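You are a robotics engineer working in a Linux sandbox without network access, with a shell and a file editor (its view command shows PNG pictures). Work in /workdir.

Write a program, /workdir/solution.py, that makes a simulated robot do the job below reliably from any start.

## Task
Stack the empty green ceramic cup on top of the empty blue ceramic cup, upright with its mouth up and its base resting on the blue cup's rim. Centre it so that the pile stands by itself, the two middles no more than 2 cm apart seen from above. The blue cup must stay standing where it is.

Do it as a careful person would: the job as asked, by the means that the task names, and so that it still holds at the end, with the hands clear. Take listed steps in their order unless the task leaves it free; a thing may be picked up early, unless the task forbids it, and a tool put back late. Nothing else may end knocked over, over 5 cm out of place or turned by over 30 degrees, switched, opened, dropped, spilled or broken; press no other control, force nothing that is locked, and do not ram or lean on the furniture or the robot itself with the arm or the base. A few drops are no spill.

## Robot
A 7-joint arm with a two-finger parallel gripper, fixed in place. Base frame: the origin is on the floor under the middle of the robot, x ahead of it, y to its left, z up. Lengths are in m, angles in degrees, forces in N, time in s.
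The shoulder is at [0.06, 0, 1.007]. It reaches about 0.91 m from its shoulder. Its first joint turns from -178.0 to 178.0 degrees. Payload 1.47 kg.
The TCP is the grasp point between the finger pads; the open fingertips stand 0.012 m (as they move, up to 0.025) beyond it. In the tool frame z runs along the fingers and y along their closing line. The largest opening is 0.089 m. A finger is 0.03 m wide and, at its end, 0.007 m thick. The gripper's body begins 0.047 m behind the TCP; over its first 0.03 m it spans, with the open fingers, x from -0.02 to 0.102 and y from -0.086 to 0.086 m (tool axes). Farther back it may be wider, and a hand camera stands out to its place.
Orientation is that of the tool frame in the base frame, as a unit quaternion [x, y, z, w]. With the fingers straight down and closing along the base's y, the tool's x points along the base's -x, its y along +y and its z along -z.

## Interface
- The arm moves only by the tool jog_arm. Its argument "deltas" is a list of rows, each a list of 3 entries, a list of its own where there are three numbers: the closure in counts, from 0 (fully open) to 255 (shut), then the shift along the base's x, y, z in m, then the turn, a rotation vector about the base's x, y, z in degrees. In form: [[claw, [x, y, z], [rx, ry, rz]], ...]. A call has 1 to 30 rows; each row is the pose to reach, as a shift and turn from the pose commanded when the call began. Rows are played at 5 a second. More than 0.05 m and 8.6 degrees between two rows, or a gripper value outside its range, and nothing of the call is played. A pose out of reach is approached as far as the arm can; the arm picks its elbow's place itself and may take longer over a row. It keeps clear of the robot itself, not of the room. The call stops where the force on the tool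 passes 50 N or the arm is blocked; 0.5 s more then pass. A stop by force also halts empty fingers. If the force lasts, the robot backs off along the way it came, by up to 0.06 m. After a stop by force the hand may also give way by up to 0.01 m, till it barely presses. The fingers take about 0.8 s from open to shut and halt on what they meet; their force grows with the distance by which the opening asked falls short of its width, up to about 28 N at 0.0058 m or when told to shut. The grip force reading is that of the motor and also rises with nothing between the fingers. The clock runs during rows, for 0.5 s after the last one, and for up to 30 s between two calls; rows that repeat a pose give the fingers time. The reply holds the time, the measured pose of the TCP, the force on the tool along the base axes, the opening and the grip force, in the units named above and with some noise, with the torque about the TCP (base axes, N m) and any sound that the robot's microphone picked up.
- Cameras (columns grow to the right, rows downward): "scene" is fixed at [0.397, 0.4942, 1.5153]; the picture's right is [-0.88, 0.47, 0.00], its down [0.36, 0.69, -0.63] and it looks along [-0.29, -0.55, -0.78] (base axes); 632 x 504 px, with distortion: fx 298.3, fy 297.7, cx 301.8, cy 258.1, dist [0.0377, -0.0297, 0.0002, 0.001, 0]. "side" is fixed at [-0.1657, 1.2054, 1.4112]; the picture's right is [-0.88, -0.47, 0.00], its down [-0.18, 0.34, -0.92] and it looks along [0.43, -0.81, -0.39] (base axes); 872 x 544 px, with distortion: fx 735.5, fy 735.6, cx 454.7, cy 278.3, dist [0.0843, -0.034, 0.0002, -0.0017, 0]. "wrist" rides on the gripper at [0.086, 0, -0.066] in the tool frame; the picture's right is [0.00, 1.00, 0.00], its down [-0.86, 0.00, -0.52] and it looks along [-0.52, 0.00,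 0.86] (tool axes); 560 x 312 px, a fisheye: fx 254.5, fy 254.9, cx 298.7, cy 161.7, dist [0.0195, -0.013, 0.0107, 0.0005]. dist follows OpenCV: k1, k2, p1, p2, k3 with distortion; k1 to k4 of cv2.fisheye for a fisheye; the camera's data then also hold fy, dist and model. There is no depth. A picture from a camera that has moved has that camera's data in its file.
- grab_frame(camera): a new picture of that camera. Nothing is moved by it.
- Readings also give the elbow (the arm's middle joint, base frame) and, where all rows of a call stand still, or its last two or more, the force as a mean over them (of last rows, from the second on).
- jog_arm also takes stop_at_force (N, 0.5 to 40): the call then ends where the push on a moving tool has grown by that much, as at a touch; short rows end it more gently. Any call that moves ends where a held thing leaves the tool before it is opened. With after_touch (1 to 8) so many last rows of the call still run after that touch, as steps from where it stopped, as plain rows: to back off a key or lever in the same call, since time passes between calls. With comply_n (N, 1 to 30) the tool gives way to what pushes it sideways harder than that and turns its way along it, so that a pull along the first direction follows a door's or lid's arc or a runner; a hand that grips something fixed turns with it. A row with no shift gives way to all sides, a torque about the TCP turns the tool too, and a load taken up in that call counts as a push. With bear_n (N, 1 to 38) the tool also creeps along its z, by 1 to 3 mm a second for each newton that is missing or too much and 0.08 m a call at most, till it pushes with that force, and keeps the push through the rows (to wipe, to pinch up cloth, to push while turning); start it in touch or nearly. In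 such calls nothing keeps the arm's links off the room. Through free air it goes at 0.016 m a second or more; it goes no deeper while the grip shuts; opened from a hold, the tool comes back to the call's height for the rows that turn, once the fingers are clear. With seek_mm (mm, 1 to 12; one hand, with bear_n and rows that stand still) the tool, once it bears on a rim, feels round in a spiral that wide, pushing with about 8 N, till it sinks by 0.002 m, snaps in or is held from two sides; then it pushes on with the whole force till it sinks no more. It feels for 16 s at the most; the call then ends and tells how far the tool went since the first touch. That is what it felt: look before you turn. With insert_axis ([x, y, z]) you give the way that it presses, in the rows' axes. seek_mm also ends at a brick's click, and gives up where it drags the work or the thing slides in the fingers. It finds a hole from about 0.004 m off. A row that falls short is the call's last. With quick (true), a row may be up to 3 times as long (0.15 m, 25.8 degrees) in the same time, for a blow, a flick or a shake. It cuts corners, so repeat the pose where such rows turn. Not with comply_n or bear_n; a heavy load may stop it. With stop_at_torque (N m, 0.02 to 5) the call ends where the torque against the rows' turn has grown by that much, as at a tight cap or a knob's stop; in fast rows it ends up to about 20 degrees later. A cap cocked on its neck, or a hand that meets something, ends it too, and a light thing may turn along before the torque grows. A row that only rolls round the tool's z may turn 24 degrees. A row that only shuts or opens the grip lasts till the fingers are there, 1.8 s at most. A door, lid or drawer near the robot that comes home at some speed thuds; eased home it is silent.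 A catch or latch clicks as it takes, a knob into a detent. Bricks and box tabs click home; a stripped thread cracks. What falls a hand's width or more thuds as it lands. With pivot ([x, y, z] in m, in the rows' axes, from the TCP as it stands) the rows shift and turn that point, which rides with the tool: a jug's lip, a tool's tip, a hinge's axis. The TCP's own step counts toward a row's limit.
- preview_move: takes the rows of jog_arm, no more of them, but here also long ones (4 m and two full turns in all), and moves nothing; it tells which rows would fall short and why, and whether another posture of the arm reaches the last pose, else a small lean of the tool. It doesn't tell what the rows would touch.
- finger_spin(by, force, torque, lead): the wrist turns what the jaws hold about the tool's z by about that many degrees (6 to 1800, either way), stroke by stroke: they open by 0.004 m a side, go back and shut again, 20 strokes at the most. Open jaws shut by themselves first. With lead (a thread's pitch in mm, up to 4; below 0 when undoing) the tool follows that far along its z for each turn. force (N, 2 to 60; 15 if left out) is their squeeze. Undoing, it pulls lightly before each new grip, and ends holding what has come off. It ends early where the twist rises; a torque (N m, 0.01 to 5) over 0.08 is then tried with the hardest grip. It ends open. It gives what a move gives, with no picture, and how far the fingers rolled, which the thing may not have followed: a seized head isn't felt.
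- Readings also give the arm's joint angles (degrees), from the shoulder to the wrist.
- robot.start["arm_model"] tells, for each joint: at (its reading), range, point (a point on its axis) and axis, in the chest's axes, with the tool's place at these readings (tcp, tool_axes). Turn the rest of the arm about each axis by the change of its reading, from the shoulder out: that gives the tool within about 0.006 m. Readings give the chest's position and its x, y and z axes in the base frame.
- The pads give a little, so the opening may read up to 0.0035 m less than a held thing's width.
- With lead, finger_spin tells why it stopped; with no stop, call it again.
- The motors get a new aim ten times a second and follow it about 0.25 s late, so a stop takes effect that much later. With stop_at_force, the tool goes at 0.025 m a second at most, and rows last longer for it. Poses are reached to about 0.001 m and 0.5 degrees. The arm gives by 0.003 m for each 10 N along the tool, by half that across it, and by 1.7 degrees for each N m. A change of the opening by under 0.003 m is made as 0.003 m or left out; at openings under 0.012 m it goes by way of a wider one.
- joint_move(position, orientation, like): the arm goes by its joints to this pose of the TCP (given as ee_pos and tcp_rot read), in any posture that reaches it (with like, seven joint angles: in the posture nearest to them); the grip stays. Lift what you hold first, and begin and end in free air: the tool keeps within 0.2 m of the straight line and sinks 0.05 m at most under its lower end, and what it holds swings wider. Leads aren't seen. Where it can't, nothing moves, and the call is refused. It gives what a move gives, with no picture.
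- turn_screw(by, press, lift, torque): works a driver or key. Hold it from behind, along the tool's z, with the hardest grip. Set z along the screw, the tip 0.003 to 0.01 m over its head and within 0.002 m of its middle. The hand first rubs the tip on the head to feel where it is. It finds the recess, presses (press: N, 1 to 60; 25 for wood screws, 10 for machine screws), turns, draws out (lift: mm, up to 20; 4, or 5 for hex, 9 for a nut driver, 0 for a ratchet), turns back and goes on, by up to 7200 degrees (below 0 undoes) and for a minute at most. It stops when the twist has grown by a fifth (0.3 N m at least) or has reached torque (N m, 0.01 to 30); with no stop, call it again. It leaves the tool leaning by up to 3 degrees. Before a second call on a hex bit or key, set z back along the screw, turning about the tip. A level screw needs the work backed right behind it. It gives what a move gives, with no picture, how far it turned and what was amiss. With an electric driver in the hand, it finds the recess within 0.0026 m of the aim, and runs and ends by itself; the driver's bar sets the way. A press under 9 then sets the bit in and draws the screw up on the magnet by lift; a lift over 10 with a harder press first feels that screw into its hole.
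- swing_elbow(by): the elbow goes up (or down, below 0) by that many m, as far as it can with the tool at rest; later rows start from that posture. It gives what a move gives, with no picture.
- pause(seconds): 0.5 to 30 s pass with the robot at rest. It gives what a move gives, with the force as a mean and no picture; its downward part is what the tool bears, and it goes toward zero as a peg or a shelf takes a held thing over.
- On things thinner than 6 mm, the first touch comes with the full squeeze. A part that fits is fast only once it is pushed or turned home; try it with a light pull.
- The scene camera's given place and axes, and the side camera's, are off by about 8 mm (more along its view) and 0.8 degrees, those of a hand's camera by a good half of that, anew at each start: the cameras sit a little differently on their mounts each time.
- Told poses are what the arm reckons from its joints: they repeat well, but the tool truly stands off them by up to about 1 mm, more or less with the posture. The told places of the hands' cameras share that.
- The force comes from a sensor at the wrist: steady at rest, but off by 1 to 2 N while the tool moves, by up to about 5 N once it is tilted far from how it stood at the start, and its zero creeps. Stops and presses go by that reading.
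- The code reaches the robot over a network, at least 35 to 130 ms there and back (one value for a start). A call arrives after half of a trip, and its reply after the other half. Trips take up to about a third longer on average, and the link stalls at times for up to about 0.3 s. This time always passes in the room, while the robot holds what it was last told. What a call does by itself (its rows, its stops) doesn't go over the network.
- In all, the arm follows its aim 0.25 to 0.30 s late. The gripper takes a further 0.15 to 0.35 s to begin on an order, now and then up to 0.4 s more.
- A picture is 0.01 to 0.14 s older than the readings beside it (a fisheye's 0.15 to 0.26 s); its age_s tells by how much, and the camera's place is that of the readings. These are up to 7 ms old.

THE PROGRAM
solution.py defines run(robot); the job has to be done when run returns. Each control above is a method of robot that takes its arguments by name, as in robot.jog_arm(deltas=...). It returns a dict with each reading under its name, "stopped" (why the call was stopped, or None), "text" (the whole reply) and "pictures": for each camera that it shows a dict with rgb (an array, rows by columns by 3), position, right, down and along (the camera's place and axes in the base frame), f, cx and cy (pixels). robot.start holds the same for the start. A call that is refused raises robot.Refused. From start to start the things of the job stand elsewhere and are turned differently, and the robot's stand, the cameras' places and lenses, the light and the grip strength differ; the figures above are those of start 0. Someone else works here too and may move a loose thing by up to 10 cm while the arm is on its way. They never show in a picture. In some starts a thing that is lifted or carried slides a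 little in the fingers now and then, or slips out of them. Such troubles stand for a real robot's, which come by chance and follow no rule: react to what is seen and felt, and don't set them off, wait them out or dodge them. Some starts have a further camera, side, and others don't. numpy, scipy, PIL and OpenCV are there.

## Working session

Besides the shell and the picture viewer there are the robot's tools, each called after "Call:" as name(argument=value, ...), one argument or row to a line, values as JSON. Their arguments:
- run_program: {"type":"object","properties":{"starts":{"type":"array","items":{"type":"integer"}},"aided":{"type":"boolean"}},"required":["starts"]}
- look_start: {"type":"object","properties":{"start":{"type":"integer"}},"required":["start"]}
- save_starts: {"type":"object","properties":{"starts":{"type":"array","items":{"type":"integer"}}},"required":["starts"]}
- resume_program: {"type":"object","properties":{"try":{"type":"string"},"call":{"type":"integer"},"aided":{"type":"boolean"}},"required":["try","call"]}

Start 0 reads:
time: 0.0
ee_pos: [0.1048, 0.4022, 1.1232]
tcp_rot: [0.0, 1.0, 0.0, 0.0]
contact_force: [0.0, 0.0, 0.0]
moment: [0.0, 0.0, 0.0]
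gripper_width: 0.0887
gripper_force: 0.0
joint angles: [82.2, -13.2, 1.2, 105.2, 0.3, 88.1, -96.6]
elbow: [0.057, -0.016, 1.304]
chest position: [0.0002, 0.0001, 1.0071]
chest axes: [[1.0, 0.0004, 0.0], [-0.0004, 1.0, 0.0], [0.0, 0.0, 1.0]]
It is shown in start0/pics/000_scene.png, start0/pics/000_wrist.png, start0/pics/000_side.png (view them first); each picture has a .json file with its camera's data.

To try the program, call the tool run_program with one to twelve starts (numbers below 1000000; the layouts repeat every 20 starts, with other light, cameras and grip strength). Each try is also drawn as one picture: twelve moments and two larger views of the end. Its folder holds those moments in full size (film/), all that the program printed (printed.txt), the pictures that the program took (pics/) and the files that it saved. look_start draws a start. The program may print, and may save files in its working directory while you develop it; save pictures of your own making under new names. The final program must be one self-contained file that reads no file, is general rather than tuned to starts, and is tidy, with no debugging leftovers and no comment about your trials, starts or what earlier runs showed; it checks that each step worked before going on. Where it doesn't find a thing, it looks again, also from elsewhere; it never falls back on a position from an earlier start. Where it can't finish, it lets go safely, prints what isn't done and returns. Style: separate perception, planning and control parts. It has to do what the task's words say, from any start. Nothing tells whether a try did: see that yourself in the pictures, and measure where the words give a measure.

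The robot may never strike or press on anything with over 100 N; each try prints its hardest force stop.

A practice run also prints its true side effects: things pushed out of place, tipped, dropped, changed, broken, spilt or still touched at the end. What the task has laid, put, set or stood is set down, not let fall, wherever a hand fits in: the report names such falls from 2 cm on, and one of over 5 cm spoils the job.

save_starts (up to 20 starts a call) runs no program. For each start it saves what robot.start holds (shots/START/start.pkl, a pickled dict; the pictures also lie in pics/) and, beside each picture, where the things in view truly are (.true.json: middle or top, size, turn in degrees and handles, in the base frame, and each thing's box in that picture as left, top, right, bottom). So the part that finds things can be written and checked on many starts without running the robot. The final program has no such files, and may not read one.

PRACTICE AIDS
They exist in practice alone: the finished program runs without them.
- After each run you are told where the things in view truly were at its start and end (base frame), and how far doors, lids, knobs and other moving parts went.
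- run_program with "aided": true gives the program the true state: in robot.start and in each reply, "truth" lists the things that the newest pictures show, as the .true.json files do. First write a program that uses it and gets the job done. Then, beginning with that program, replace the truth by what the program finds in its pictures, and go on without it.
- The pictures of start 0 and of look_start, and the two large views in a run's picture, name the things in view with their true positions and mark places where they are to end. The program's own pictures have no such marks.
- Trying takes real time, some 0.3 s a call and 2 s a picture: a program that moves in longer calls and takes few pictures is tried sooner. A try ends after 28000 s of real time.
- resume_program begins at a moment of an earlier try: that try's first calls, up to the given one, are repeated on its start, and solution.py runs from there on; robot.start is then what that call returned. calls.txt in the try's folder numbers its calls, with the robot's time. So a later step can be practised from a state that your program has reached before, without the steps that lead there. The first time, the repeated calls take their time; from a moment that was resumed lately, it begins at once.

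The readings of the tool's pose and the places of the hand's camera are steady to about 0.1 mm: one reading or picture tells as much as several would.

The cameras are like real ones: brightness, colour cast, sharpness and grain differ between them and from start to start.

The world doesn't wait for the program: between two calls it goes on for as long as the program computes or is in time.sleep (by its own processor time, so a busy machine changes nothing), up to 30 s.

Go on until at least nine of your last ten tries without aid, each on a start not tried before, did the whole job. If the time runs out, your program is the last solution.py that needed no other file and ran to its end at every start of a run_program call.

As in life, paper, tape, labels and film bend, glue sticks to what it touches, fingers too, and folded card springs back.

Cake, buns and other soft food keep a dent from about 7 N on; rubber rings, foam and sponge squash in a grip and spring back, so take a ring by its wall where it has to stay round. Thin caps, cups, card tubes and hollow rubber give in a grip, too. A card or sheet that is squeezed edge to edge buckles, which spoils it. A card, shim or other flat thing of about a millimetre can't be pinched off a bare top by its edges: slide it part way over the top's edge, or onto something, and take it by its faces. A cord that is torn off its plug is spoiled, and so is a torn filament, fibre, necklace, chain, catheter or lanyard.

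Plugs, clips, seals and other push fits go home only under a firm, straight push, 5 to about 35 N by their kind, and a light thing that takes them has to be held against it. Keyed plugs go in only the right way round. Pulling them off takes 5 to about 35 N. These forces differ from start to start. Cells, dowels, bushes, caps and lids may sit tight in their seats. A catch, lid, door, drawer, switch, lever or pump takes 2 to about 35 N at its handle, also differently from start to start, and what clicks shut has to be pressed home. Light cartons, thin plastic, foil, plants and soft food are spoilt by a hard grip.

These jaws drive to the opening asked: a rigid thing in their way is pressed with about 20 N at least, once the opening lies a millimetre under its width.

```bash
cd /workdir; ls -laR . | head -50; cat start0/pics/*.json
```

```text
.:
total 16
drwxr-xr-x  4 agent agent 4096 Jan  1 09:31 .
drwxr-xr-x 22 root  root  4096 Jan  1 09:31 ..
drwxr-xr-x  2 agent agent 4096 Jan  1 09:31 pics
drwxr-xr-x  3 agent agent 4096 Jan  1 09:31 start0

./pics:
total 8
drwxr-xr-x 2 agent agent 4096 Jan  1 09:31 .
drwxr-xr-x 4 agent agent 4096 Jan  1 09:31 ..

./start0:
total 12
drwxr-xr-x 3 agent agent 4096 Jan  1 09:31 .
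drwxr-xr-x 4 agent agent 4096 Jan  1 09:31 ..
drwxr-xr-x 2 agent agent 4096 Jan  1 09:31 pics

./start0/pics:
total 1328
drwxr-xr-x 2 agent agent   4096 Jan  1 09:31 .
drwxr-xr-x 3 agent agent   4096 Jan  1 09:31 ..
-rw-r--r-- 1 agent agent    272 Jan  1  1970 000_scene.json
-rw-r--r-- 1 agent agent 447191 Jan  1  1970 000_scene.png
-rw-r--r-- 1 agent agent    276 Jan  1  1970 000_side.json
-rw-r--r-- 1 agent agent 664078 Jan  1  1970 000_side.png
-rw-r--r-- 1 agent agent    268 Jan  1  1970 000_wrist.json
-rw-r--r-- 1 agent agent 220163 Jan  1  1970 000_wrist.png
{"position": [0.397, 0.4942, 1.5153], "right": [-0.8832, 0.469, 0.0], "down": [0.3649, 0.6872, -0.6281], "along": [-0.2946, -0.5547, -0.7781], "f": 298.3, "cx": 301.8, "cy": 258.1, "fy": 297.7, "dist": [0.0377, -0.0297, 0.0002, 0.001, 0], "model": "radial", "age_s": 0.07}{"position": [-0.1657, 1.2054, 1.4112], "right": [-0.8837, -0.468, 0.0], "down": [-0.1812, 0.3423, -0.922], "along": [0.4315, -0.8148, -0.3873], "f": 735.5, "cx": 454.7, "cy": 278.3, "fy": 735.6, "dist": [0.0843, -0.034, 0.0002, -0.0017, 0], "model": "radial", "age_s": 0.066}{"position": [0.0183, 0.4027, 1.1889], "right": [-0.0009, 1.0, -0.0], "down": [0.8552, 0.0008, 0.5184], "along": [0.5185, 0.0004, -0.8552], "f": 254.5, "cx": 298.7, "cy": 161.7, "fy": 254.9, "dist": [0.0195, -0.013, 0.0107, 0.0005], "model": "fisheye", "age_s": 0.191}
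```

View /workdir/start0/pics/000_scene.png

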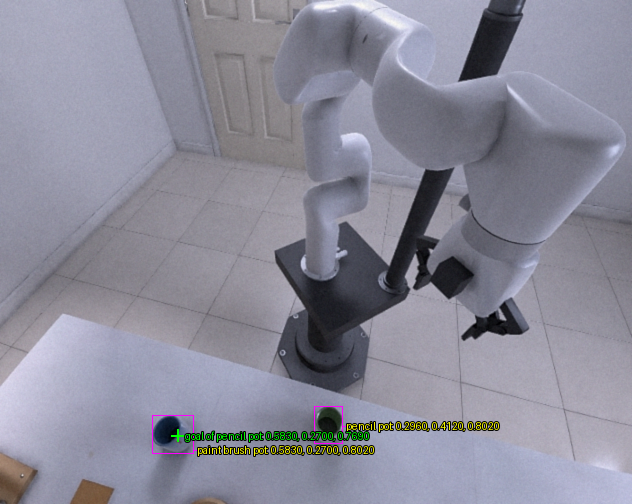

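View /workdir/start0/pics/000_wrist.png

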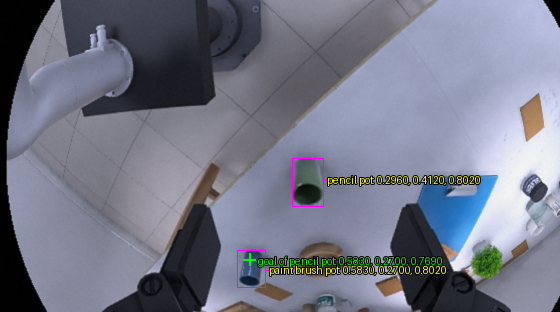

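View /workdir/start0/pics/000_side.png

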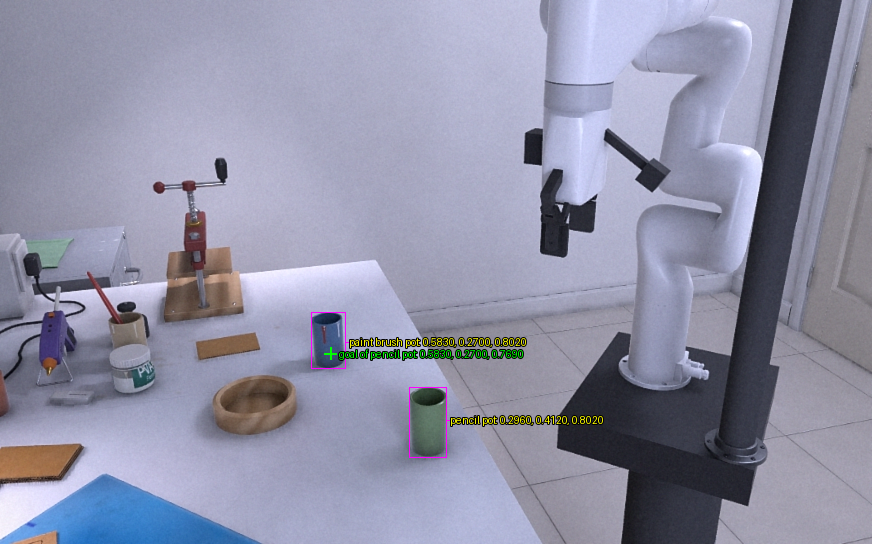

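Call:
save_starts(
  starts=[0,1,2,3,4,5,6,7,8,9,10,11,12,13,14,15,16,17,18,19],
)

```text
shots/0: start.pkl, pics/000_scene.true.json, pics/000_wrist.true.json, pics/000_side.true.json
shots/1: start.pkl, pics/000_scene.true.json, pics/000_wrist.true.json, pics/000_side.true.json
shots/2: start.pkl, pics/000_scene.true.json, pics/000_wrist.true.json, pics/000_side.true.json
shots/3: start.pkl, pics/000_scene.true.json, pics/000_wrist.true.json, pics/000_side.true.json
shots/4: start.pkl, pics/000_scene.true.json, pics/000_wrist.true.json, pics/000_side.true.json
shots/5: start.pkl, pics/000_scene.true.json, pics/000_wrist.true.json, pics/000_side.true.json
shots/6: start.pkl, pics/000_scene.true.json, pics/000_wrist.true.json, pics/000_side.true.json
shots/7: start.pkl, pics/000_scene.true.json, pics/000_wrist.true.json, pics/000_side.true.json
shots/8: start.pkl, pics/000_scene.true.json, pics/000_wrist.true.json, pics/000_side.true.json
shots/9: start.pkl, pics/000_scene.true.json, pics/000_wrist.true.json, pics/000_side.true.json
shots/10: start.pkl, pics/000_scene.true.json, pics/000_wrist.true.json, pics/000_side.true.json
shots/11: start.pkl, pics/000_scene.true.json, pics/000_wrist.true.json, pics/000_side.true.json
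shots/12: start.pkl, pics/000_scene.true.json, pics/000_wrist.true.json, pics/000_side.true.json
shots/13: start.pkl, pics/000_scene.true.json, pics/000_wrist.true.json, pics/000_side.true.json
shots/14: start.pkl, pics/000_scene.true.json, pics/000_wrist.true.json, pics/000_side.true.json
shots/15: start.pkl, pics/000_scene.true.json, pics/000_wrist.true.json, pics/000_side.true.json
shots/16: start.pkl, pics/000_scene.true.json, pics/000_wrist.true.json, pics/000_side.true.json
shots/17: start.pkl, pics/000_scene.true.json, pics/000_wrist.true.json, pics/000_side.true.json
shots/18: start.pkl, pics/000_scene.true.json, pics/000_wrist.true.json, pics/000_side.true.json
shots/19: start.pkl, pics/000_scene.true.json, pics/000_wrist.true.json, pics/000_side.true.json
```

```bash
cd /workdir; ls shots/0 shots/0/pics; for c in scene wrist side; do cat shots/0/pics/000_$c.true.json; echo; done; python3 -c "
import pickle,numpy as np
d=pickle.load(open('shots/0/start.pkl','rb'))
for k,v in d.items():
    if k=='pictures':
        for c,p in v.items(): print(c,{a:(b if a!='rgb' else b.shape) for a,b in p.items()})
    else: print(k,':',v)
"; nproc; python3 -V; python3 -c "import cv2,scipy,numpy;print(cv2.__version__,scipy.__version__,numpy.__version__)"; pip list 2>/dev/null
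```

```text
shots/0:
pics
start.pkl

shots/0/pics:
000_scene.json
000_scene.png
000_scene.true.json
000_side.json
000_side.png
000_side.true.json
000_wrist.json
000_wrist.png
000_wrist.true.json
{"time_s": 0.0, "things": [{"name": "pencil pot", "centre": [0.296, 0.412, 0.802], "size": [0.054, 0.054, 0.085], "yaw": -176.0, "tilt": 0, "foot_top_z": [0.76, 0.845], "box": [314, 406, 342, 443]}, {"name": "paint brush pot", "centre": [0.583, 0.27, 0.802], "size": [0.054, 0.054, 0.085], "yaw": -65.0, "tilt": 0, "foot_top_z": [0.76, 0.845], "box": [152, 415, 193, 453]}]}
{"time_s": 0.0, "things": [{"name": "pencil pot", "centre": [0.296, 0.412, 0.802], "size": [0.054, 0.054, 0.085], "yaw": -176.0, "tilt": 0, "foot_top_z": [0.76, 0.845], "box": [292, 158, 323, 206]}, {"name": "paint brush pot", "centre": [0.583, 0.27, 0.802], "size": [0.054, 0.054, 0.085], "yaw": -65.0, "tilt": 0, "foot_top_z": [0.76, 0.845], "box": [237, 250, 265, 287]}]}
{"time_s": 0.0, "things": [{"name": "pencil pot", "centre": [0.296, 0.412, 0.802], "size": [0.054, 0.054, 0.085], "yaw": -176.0, "tilt": 0, "foot_top_z": [0.76, 0.845], "box": [409, 387, 446, 457]}, {"name": "paint brush pot", "centre": [0.583, 0.27, 0.802], "size": [0.054, 0.054, 0.085], "yaw": -65.0, "tilt": 0, "foot_top_z": [0.76, 0.845], "box": [311, 312, 345, 368]}]}
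stopped : None
text : time: 0.0
ee_pos: [0.1048, 0.4022, 1.1232]
tcp_rot: [0.0, 1.0, 0.0, 0.0]
contact_force: [0.0, 0.0, 0.0]
moment: [0.0, 0.0, 0.0]
gripper_width: 0.0887
gripper_force: 0.0
joint angles: [82.2, -13.2, 1.2, 105.2, 0.3, 88.1, -96.6]
elbow: [0.057, -0.016, 1.304]
chest position: [0.0002, 0.0001, 1.0071]
chest axes: [[1.0, 0.0004, 0.0], [-0.0004, 1.0, 0.0], [0.0, 0.0, 1.0]]
time : 0.0
ee_pos : [0.1048, 0.4022, 1.1232]
tcp_rot : [0.0, 1.0, 0.0, 0.0]
contact_force : [0.0, 0.0, 0.0]
moment : [0.0, 0.0, 0.0]
gripper_width : 0.0887
gripper_force : 0.0
joint angles : [82.2, -13.2, 1.2, 105.2, 0.3, 88.1, -96.6]
elbow : [0.057, -0.016, 1.304]
chest position : [0.0002, 0.0001, 1.0071]
chest axes : [[1.0, 0.0004, 0.0], [-0.0004, 1.0, 0.0], [0.0, 0.0, 1.0]]
scene {'position': array([0.397 , 0.4942, 1.5153]), 'right': array([-0.8832,  0.469 ,  0.    ]), 'down': array([ 0.3649,  0.6872, -0.6281]), 'along': array([-0.2946, -0.5547, -0.7781]), 'f': 298.3, 'cx': 301.8, 'cy': 258.1, 'fy': 297.7, 'dist': array([ 0.0377, -0.0297,  0.0002,  0.001 ,  0.    ]), 'model': 'radial', 'age_s': 0.07, 'rgb': (504, 632, 3)}
wrist {'position': array([0.0183, 0.4027, 1.1889]), 'right': array([-9.e-04,  1.e+00, -0.e+00]), 'down': array([8.552e-01, 8.000e-04, 5.184e-01]), 'along': array([ 5.185e-01,  4.000e-04, -8.552e-01]), 'f': 254.5, 'cx': 298.7, 'cy': 161.7, 'fy': 254.9, 'dist': array([ 0.0195, -0.013 ,  0.0107,  0.0005]), 'model': 'fisheye', 'age_s': 0.191, 'rgb': (312, 560, 3)}
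side {'position': array([-0.1657,  1.2054,  1.4112]), 'right': array([-0.8837, -0.468 ,  0.    ]), 'down': array([-0.1812,  0.3423, -0.922 ]), 'along': array([ 0.4315, -0.8148, -0.3873]), 'f': 735.5, 'cx': 454.7, 'cy': 278.3, 'fy': 735.6, 'dist': array([ 0.0843, -0.034 ,  0.0002, -0.0017,  0.    ]), 'model': 'radial', 'age_s': 0.066, 'rgb': (544, 872, 3)}
arm_model : {'at': [82.18, -13.23, 1.24, 105.18, 0.28, 88.09, -96.64], 'range': [[-175.0, 175.0], [-116.0, 118.0], [-175.0, 175.0], [-3.0, 181.0], [-175.0, 175.0], [-95.0, 178.0], [-175.0, 175.0]], 'point': [[0.06, 0.0, 0.0], [0.06, 0.0, 0.0], [0.0509, -0.0665, 0.2852], [0.0567, -0.0157, 0.2972], [0.0961, 0.327, 0.3631], [0.0961, 0.327, 0.3631], [0.1048, 0.4024, 0.266]], 'axis': [[0.0, 0.0, 1.0], [-0.9907, 0.136, 0.0], [-0.0311, -0.2268, 0.9734], [-0.9933, 0.1151, -0.005], [0.1152, 0.9928, -0.0339], [-0.9933, 0.1153, 0.0], [-0.0001, -0.0006, -1.0]], 'slides': [False, False, False, False, False, False, False], 'tcp': [0.1048, 0.4023, 0.1162], 'tool_axes': [[-1.0, -0.0004, 0.0001], [-0.0004, 1.0, -0.0006], [-0.0001, -0.0006, -1.0]]}
2
Python 3.13.15
4.12.0 1.16.1 2.3.5
```

```bash
cd /workdir; cat > summ.py <<'E'
import pickle,json,numpy as np,sys,os
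for s in sorted(map(int,os.listdir('shots'))):
    d=pickle.load(open(f'shots/{s}/start.pkl','rb'))
    print(s,d['ee_pos'],d['tcp_rot'],d['chest position'],d['joint angles'],list(d['pictures']))
    th={}
    for c in d['pictures']:
        t=json.load(open(f'shots/{s}/pics/000_{c}.true.json'))
        for x in t['things']:
            th.setdefault(x['name'],[x,[]])[1].append(c)
    for n,(x,cs) in th.items(): print('    ',n,x['centre'],x['size'],x['foot_top_z'],x['tilt'],cs, {k:v for k,v in x.items() if k not in ('name','centre','size','foot_top_z','tilt','box','yaw')})
    print('     ',{c:(np.round(p['position'],2).tolist(),p['rgb'].shape[:2],p['f'],p['model']) for c,p in d['pictures'].items()})
E
python3 summ.py
python3 - <<'E'
import cv2,numpy as np
for c in ['scene','wrist','side']:
  for part in range(2):
    ims=[]
    for s in range(part*10,part*10+10):
        im=cv2.imread(f'/workdir/shots/{s}/pics/000_{c}.png')
        im=cv2.resize(im,(500,int(500*im.shape[0]/im.shape[1])))
        t=np.zeros((400 if c=='scene' else 330,500,3),np.uint8); t[:im.shape[0]]=im[:t.shape[0]]
        cv2.putText(t,str(s),(5,25),0,0.8,(0,0,255),2)
        ims.append(t)
    ims+= [ims[0]*0]*2
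    cv2.imwrite(f'/tmp/m_{c}_{part}.png',np.vstack([np.hstack(ims[i*4:i*4+4]) for i in range(3)]))
E
```

```text
0 [0.1048, 0.4022, 1.1232] [0.0, 1.0, 0.0, 0.0] [0.0002, 0.0001, 1.0071] [82.2, -13.2, 1.2, 105.2, 0.3, 88.1, -96.6] ['scene', 'wrist', 'side']
     pencil pot [0.296, 0.412, 0.802] [0.054, 0.054, 0.085] [0.76, 0.845] 0 ['scene', 'wrist', 'side'] {}
     paint brush pot [0.583, 0.27, 0.802] [0.054, 0.054, 0.085] [0.76, 0.845] 0 ['scene', 'wrist', 'side'] {}
      {'scene': ([0.4, 0.49, 1.52], (504, 632), 298.3, 'radial'), 'wrist': ([0.02, 0.4, 1.19], (312, 560), 254.5, 'fisheye'), 'side': ([-0.17, 1.21, 1.41], (544, 872), 735.5, 'radial')}
1 [0.3967, 0.3573, 1.0386] [-0.001, 1.0, 0.0, 0.0] [-0.0, -0.0, 1.0071] [46.2, 2.3, 0.5, 102.5, 0.0, 75.3, -133.4] ['scene', 'wrist', 'side']
     pencil pot [0.35, 0.465, 0.802] [0.054, 0.054, 0.085] [0.76, 0.845] 0 ['scene', 'wrist', 'side'] {}
     paint brush pot [0.587, 0.32, 0.802] [0.054, 0.054, 0.085] [0.76, 0.845] 0 ['scene', 'wrist', 'side'] {}
     press-out ring [0.621, 0.494, 0.775] [0.126, 0.126, 0.03] [0.76, 0.79] 0 ['scene', 'wrist', 'side'] {}
      {'scene': ([0.05, -0.49, 1.36], (504, 632), 289.0, 'radial'), 'wrist': ([0.31, 0.36, 1.1], (312, 560), 254.5, 'fisheye'), 'side': ([0.16, 0.99, 1.1], (544, 872), 735.5, 'radial')}
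2 [0.4138, 0.2075, 1.0394] [0.0, 1.0, 0.0, 0.0] [-0.0, 0.0001, 1.0071] [65.5, -15.9, -31.0, 118.9, -8.4, 74.9, -142.3] ['scene', 'wrist', 'side']
     pencil pot [0.328, 0.58, 0.802] [0.054, 0.054, 0.085] [0.76, 0.845] 0 ['scene', 'wrist', 'side'] {}
     paint brush pot [0.433, 0.279, 0.802] [0.054, 0.054, 0.085] [0.76, 0.845] 0 ['scene', 'wrist', 'side'] {}
     press-out ring [0.585, 0.458, 0.775] [0.126, 0.126, 0.03] [0.76, 0.79] 0 ['scene', 'wrist', 'side'] {}
      {'scene': ([0.06, 0.65, 1.36], (504, 632), 326.2, 'radial'), 'wrist': ([0.33, 0.21, 1.11], (312, 560), 254.5, 'fisheye'), 'side': ([-0.27, 0.7, 1.26], (544, 872), 735.5, 'radial')}
3 [0.3647, 0.1433, 1.1026] [0.0, 1.0, 0.0, 0.0] [0.0, 0.0001, 1.007] [69.1, -33.2, -30.9, 119.6, -16.3, 89.7, -137.4] ['scene', 'wrist', 'side']
     pencil pot [0.523, 0.365, 0.802] [0.054, 0.054, 0.085] [0.76, 0.845] 0 ['scene', 'wrist', 'side'] {}
     paint brush pot [0.535, 0.183, 0.802] [0.054, 0.054, 0.085] [0.76, 0.845] 0 ['scene', 'wrist', 'side'] {}
      {'scene': ([0.23, 0.5, 1.36], (504, 632), 290.7, 'radial'), 'wrist': ([0.28, 0.14, 1.17], (312, 560), 254.5, 'fisheye'), 'side': ([-0.15, 0.51, 1.11], (544, 872), 735.5, 'radial')}
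4 [0.3892, 0.0466, 1.058] [0.0, 1.0, 0.0, 0.0] [-0.0002, 0.0001, 1.0069] [74.3, -47.1, -44.4, 126.7, -30.9, 90.8, -139.9] ['scene', 'wrist', 'side']
     pencil pot [0.387, 0.543, 0.802] [0.054, 0.054, 0.085] [0.76, 0.845] 0 ['scene', 'wrist', 'side'] {}
     paint brush pot [0.739, 0.261, 0.802] [0.054, 0.054, 0.085] [0.76, 0.845] 0 ['scene', 'wrist', 'side'] {}
      {'scene': ([0.06, 0.5, 1.36], (504, 632), 341.1, 'radial'), 'wrist': ([0.3, 0.05, 1.12], (312, 560), 254.5, 'fisheye'), 'side': ([0.84, -0.37, 1.22], (544, 872), 735.5, 'radial')}
5 [0.4163, 0.3343, 1.0535] [0.0, 1.0, 0.0, 0.0] [-0.0002, 0.0001, 1.007] [41.4, 1.8, 1.8, 100.6, -0.1, 77.6, -136.8] ['scene', 'wrist', 'side']
     pencil pot [0.515, 0.34, 0.802] [0.054, 0.054, 0.085] [0.76, 0.845] 0 ['scene', 'wrist', 'side'] {}
     paint brush pot [0.655, 0.177, 0.802] [0.054, 0.054, 0.085] [0.76, 0.845] 0 ['scene', 'wrist', 'side'] {}
     press-out ring [0.656, 0.529, 0.775] [0.126, 0.126, 0.03] [0.76, 0.79] 0 ['scene', 'wrist', 'side'] {}
      {'scene': ([0.05, -0.49, 1.36], (504, 632), 321.3, 'radial'), 'wrist': ([0.33, 0.33, 1.12], (312, 560), 254.5, 'fisheye'), 'side': ([0.99, -0.22, 1.23], (544, 872), 735.5, 'radial')}
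6 [0.4629, -0.0077, 1.1308] [0.001, 1.0, 0.0, 0.0] [-0.0, 0.0001, 1.0069] [101.3, -55.4, -54.4, 99.4, -46.3, 112.3, -138.6] ['scene', 'wrist', 'side']
     pencil pot [0.293, 0.486, 0.802] [0.054, 0.054, 0.085] [0.76, 0.845] 0 ['scene', 'wrist', 'side'] {}
     paint brush pot [0.792, 0.262, 0.802] [0.054, 0.054, 0.085] [0.76, 0.845] 0 ['scene', 'wrist', 'side'] {}
      {'scene': ([0.22, 0.5, 1.51], (504, 632), 310.6, 'radial'), 'wrist': ([0.38, -0.01, 1.2], (312, 560), 254.5, 'fisheye'), 'side': ([0.99, -0.34, 1.13], (544, 872), 735.5, 'radial')}
7 [0.3336, 0.3452, 1.1443] [-0.002, 1.0, 0.0, 0.0] [-0.0001, 0.0, 1.0071] [50.2, -5.4, 1.3, 93.8, 0.1, 91.7, -128.7] ['scene', 'wrist', 'side']
     pencil pot [0.175, 0.484, 0.802] [0.054, 0.054, 0.085] [0.76, 0.845] 0 ['scene', 'wrist', 'side'] {}
     paint brush pot [0.631, 0.315, 0.802] [0.054, 0.054, 0.085] [0.76, 0.845] 0 ['scene', 'wrist', 'side'] {}
      {'scene': ([0.4, 0.64, 1.36], (504, 632), 291.6, 'radial'), 'wrist': ([0.25, 0.34, 1.21], (312, 560), 254.5, 'fisheye'), 'side': ([1.12, 0.24, 1.17], (544, 872), 689.4, 'radial')}
8 [0.4533, 0.2535, 1.0604] [0.0, 1.0, 0.0, 0.0] [0.0, -0.0001, 1.0071] [33.0, -2.3, -0.2, 104.2, 0.0, 78.1, -147.2] ['scene', 'wrist', 'side']
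     pencil pot [0.372, 0.427, 0.802] [0.054, 0.054, 0.085] [0.76, 0.845] 0 ['scene', 'wrist', 'side'] {}
     paint brush pot [0.616, 0.164, 0.802] [0.054, 0.054, 0.085] [0.76, 0.845] 0 ['scene', 'wrist', 'side'] {}
     press-out ring [0.621, 0.494, 0.775] [0.126, 0.126, 0.03] [0.76, 0.79] 0 ['scene', 'wrist', 'side'] {}
      {'scene': ([0.06, -0.65, 1.52], (504, 632), 287.8, 'radial'), 'wrist': ([0.37, 0.25, 1.13], (312, 560), 254.5, 'fisheye'), 'side': ([0.13, 0.86, 1.22], (544, 872), 678.5, 'radial')}
9 [0.2539, 0.3679, 1.1142] [0.0, 1.0, -0.001, 0.0] [-0.0001, 0.0, 1.0071] [61.4, -11.4, 0.6, 104.9, 0.1, 86.6, -118.0] ['scene', 'wrist', 'side']
     pencil pot [0.394, 0.343, 0.802] [0.054, 0.054, 0.085] [0.76, 0.845] 0 ['scene', 'wrist', 'side'] {}
     paint brush pot [0.647, 0.093, 0.802] [0.054, 0.054, 0.085] [0.76, 0.845] 0 ['scene', 'wrist', 'side'] {}
      {'scene': ([0.4, 0.64, 1.36], (504, 632), 322.7, 'radial'), 'wrist': ([0.17, 0.37, 1.18], (312, 560), 254.5, 'fisheye'), 'side': ([0.36, -0.56, 1.16], (544, 872), 735.5, 'radial')}
10 [0.3529, 0.389, 1.0372] [0.0, 1.0, 0.0, 0.0] [0.0001, -0.0001, 1.0071] [51.4, 1.5, 1.7, 103.6, -0.1, 74.9, -127.0] ['scene', 'wrist', 'side']
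     pencil pot [0.32, 0.507, 0.802] [0.054, 0.054, 0.085] [0.76, 0.845] 0 ['scene', 'wrist', 'side'] {}
     paint brush pot [0.765, 0.104, 0.802] [0.054, 0.054, 0.085] [0.76, 0.845] 0 ['scene', 'wrist', 'side'] {}
     press-out ring [0.656, 0.458, 0.775] [0.126, 0.126, 0.03] [0.76, 0.79] 0 ['scene', 'wrist', 'side'] {}
      {'scene': ([0.05, -0.64, 1.36], (504, 632), 338.1, 'radial'), 'wrist': ([0.27, 0.39, 1.1], (312, 560), 254.5, 'fisheye'), 'side': ([1.39, -0.42, 1.34], (544, 872), 735.5, 'radial')}
11 [0.3014, 0.3573, 1.0826] [-0.001, 1.0, 0.0, 0.0] [-0.0001, -0.0001, 1.0068] [55.6, -9.3, 0.3, 107.9, 0.1, 81.3, -124.2] ['scene', 'wrist', 'side']
     pencil pot [0.341, 0.407, 0.802] [0.054, 0.054, 0.085] [0.76, 0.845] 0 ['scene', 'wrist', 'side'] {}
     paint brush pot [0.699, 0.319, 0.802] [0.054, 0.054, 0.085] [0.76, 0.845] 0 ['scene', 'wrist', 'side'] {}
      {'scene': ([0.4, 0.5, 1.35], (504, 632), 325.5, 'radial'), 'wrist': ([0.22, 0.36, 1.15], (312, 560), 254.5, 'fisheye'), 'side': ([1.08, -0.08, 1.22], (544, 872), 735.5, 'radial')}
12 [0.403, 0.3499, 1.0776] [0.0, 1.0, 0.0, 0.0] [0.0001, -0.0, 1.007] [44.1, 2.2, 1.5, 96.1, -0.1, 81.6, -134.4] ['scene', 'wrist', 'side']
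     pencil pot [0.354, 0.513, 0.802] [0.054, 0.054, 0.085] [0.76, 0.845] 0 ['scene', 'wrist', 'side'] {}
     paint brush pot [0.413, 0.249, 0.802] [0.054, 0.054, 0.085] [0.76, 0.845] 0 ['scene', 'wrist', 'side'] {}
     press-out ring [0.585, 0.458, 0.775] [0.126, 0.126, 0.03] [0.76, 0.79] 0 ['scene', 'wrist', 'side'] {}
      {'scene': ([0.22, 0.64, 1.35], (504, 632), 306.6, 'radial'), 'wrist': ([0.32, 0.35, 1.14], (312, 560), 254.5, 'fisheye'), 'side': ([-0.24, 0.74, 1.14], (544, 872), 735.5, 'radial')}
13 [0.09, 0.4549, 1.0417] [0.0, 1.0, 0.001, 0.0] [0.0001, 0.0002, 1.0069] [85.2, -4.7, 1.0, 109.9, 0.1, 74.7, -93.9] ['scene', 'wrist', 'side']
     pencil pot [0.322, 0.4, 0.802] [0.054, 0.054, 0.085] [0.76, 0.845] 0 ['scene', 'wrist', 'side'] {}
     paint brush pot [0.499, 0.209, 0.802] [0.054, 0.054, 0.085] [0.76, 0.845] 0 ['scene', 'wrist', 'side'] {}
      {'scene': ([0.4, 0.5, 1.35], (504, 632), 349.4, 'radial'), 'wrist': ([0.0, 0.45, 1.11], (312, 560), 254.5, 'fisheye'), 'side': ([0.65, -0.35, 1.14], (544, 872), 735.5, 'radial')}
14 [0.433, -0.0674, 1.0482] [0.0, 1.0, -0.001, 0.001] [0.0, 0.0, 1.0068] [73.1, -50.8, -55.9, 120.0, -40.1, 93.4, -152.8] ['scene', 'wrist', 'side']
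     pencil pot [0.413, 0.34, 0.802] [0.054, 0.054, 0.085] [0.76, 0.845] 0 ['scene', 'wrist', 'side'] {}
     paint brush pot [0.662, 0.272, 0.802] [0.054, 0.054, 0.085] [0.76, 0.845] 0 ['scene', 'wrist', 'side'] {}
      {'scene': ([0.06, 0.5, 1.52], (504, 632), 289.9, 'radial'), 'wrist': ([0.35, -0.07, 1.11], (312, 560), 254.5, 'fisheye'), 'side': ([0.98, -0.27, 1.13], (544, 872), 735.5, 'radial')}
15 [0.3811, 0.3035, 1.0991] [0.0, 1.0, 0.0, 0.0] [-0.0, -0.0, 1.0071] [43.0, -6.9, 0.3, 102.8, 0.0, 84.0, -136.7] ['scene', 'wrist', 'side']
     pencil pot [0.318, 0.573, 0.802] [0.054, 0.054, 0.085] [0.76, 0.845] 0 ['scene', 'wrist', 'side'] {}
     paint brush pot [0.698, 0.179, 0.802] [0.054, 0.054, 0.085] [0.76, 0.845] 0 ['scene', 'wrist', 'side'] {}
     press-out ring [0.621, 0.494, 0.775] [0.126, 0.126, 0.03] [0.76, 0.79] 0 ['scene', 'wrist', 'side'] {}
      {'scene': ([0.06, 0.65, 1.36], (504, 632), 296.9, 'radial'), 'wrist': ([0.29, 0.3, 1.16], (312, 560), 254.5, 'fisheye'), 'side': ([1.11, -0.09, 1.11], (544, 872), 659.4, 'radial')}
16 [0.3272, 0.3273, 1.1327] [0.001, 1.0, 0.001, 0.0] [0.0002, -0.0, 1.0071] [48.2, -9.6, 2.2, 100.1, 0.4, 89.5, -129.5] ['scene', 'wrist', 'side']
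     pencil pot [0.3, 0.522, 0.802] [0.054, 0.054, 0.085] [0.76, 0.845] 0 ['scene', 'wrist', 'side'] {}
     paint brush pot [0.627, 0.161, 0.802] [0.054, 0.054, 0.085] [0.76, 0.845] 0 ['scene', 'wrist', 'side'] {}
      {'scene': ([0.06, 0.64, 1.36], (504, 632), 323.4, 'radial'), 'wrist': ([0.24, 0.33, 1.2], (312, 560), 254.5, 'fisheye'), 'side': ([0.82, -0.34, 1.15], (544, 872), 705.9, 'radial')}
17 [0.2689, 0.263, 1.0442] [-0.002, 1.0, 0.0, 0.0] [-0.0, -0.0, 1.0069] [51.3, -28.0, 0.2, 130.7, 0.0, 77.4, -128.7] ['scene', 'wrist', 'side']
     pencil pot [0.526, 0.352, 0.802] [0.054, 0.054, 0.085] [0.76, 0.845] 0 ['scene', 'wrist', 'side'] {}
     paint brush pot [0.433, 0.297, 0.802] [0.054, 0.054, 0.085] [0.76, 0.845] 0 ['scene', 'wrist', 'side'] {}
      {'scene': ([0.4, 0.64, 1.36], (504, 632), 303.9, 'radial'), 'wrist': ([0.18, 0.26, 1.11], (312, 560), 254.5, 'fisheye'), 'side': ([0.75, -0.26, 1.22], (544, 872), 735.5, 'radial')}
18 [0.4133, 0.2364, 1.0618] [-0.001, 1.0, 0.0, 0.0] [-0.0, -0.0001, 1.0071] [45.9, -10.8, -10.9, 112.7, -2.1, 78.0, -144.5] ['scene', 'wrist', 'side']
     pencil pot [0.31, 0.542, 0.802] [0.054, 0.054, 0.085] [0.76, 0.845] 0 ['scene', 'wrist', 'side'] {}
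     paint brush pot [0.445, 0.386, 0.802] [0.054, 0.054, 0.085] [0.76, 0.845] 0 ['scene', 'wrist', 'side'] {}
     press-out ring [0.585, 0.529, 0.775] [0.126, 0.126, 0.03] [0.76, 0.79] 0 ['scene', 'wrist', 'side'] {}
      {'scene': ([0.22, 0.65, 1.51], (504, 632), 303.0, 'radial'), 'wrist': ([0.33, 0.24, 1.13], (312, 560), 254.5, 'fisheye'), 'side': ([0.98, 0.41, 1.08], (544, 872), 695.8, 'radial')}
19 [0.1795, 0.3953, 1.1445] [-0.001, 1.0, 0.0, 0.0] [0.0, -0.0001, 1.007] [72.8, -10.8, 0.3, 99.3, 0.1, 91.5, -106.9] ['scene', 'wrist', 'side']
     pencil pot [0.558, 0.265, 0.802] [0.054, 0.054, 0.085] [0.76, 0.845] 0 ['scene', 'wrist', 'side'] {}
     paint brush pot [0.607, 0.353, 0.802] [0.054, 0.054, 0.085] [0.76, 0.845] 0 ['scene', 'wrist', 'side'] {}
      {'scene': ([0.4, 0.5, 1.51], (504, 632), 315.3, 'radial'), 'wrist': ([0.09, 0.4, 1.2], (312, 560), 254.5, 'fisheye'), 'side': ([0.41, 1.02, 1.23], (544, 872), 735.5, 'radial')}
```

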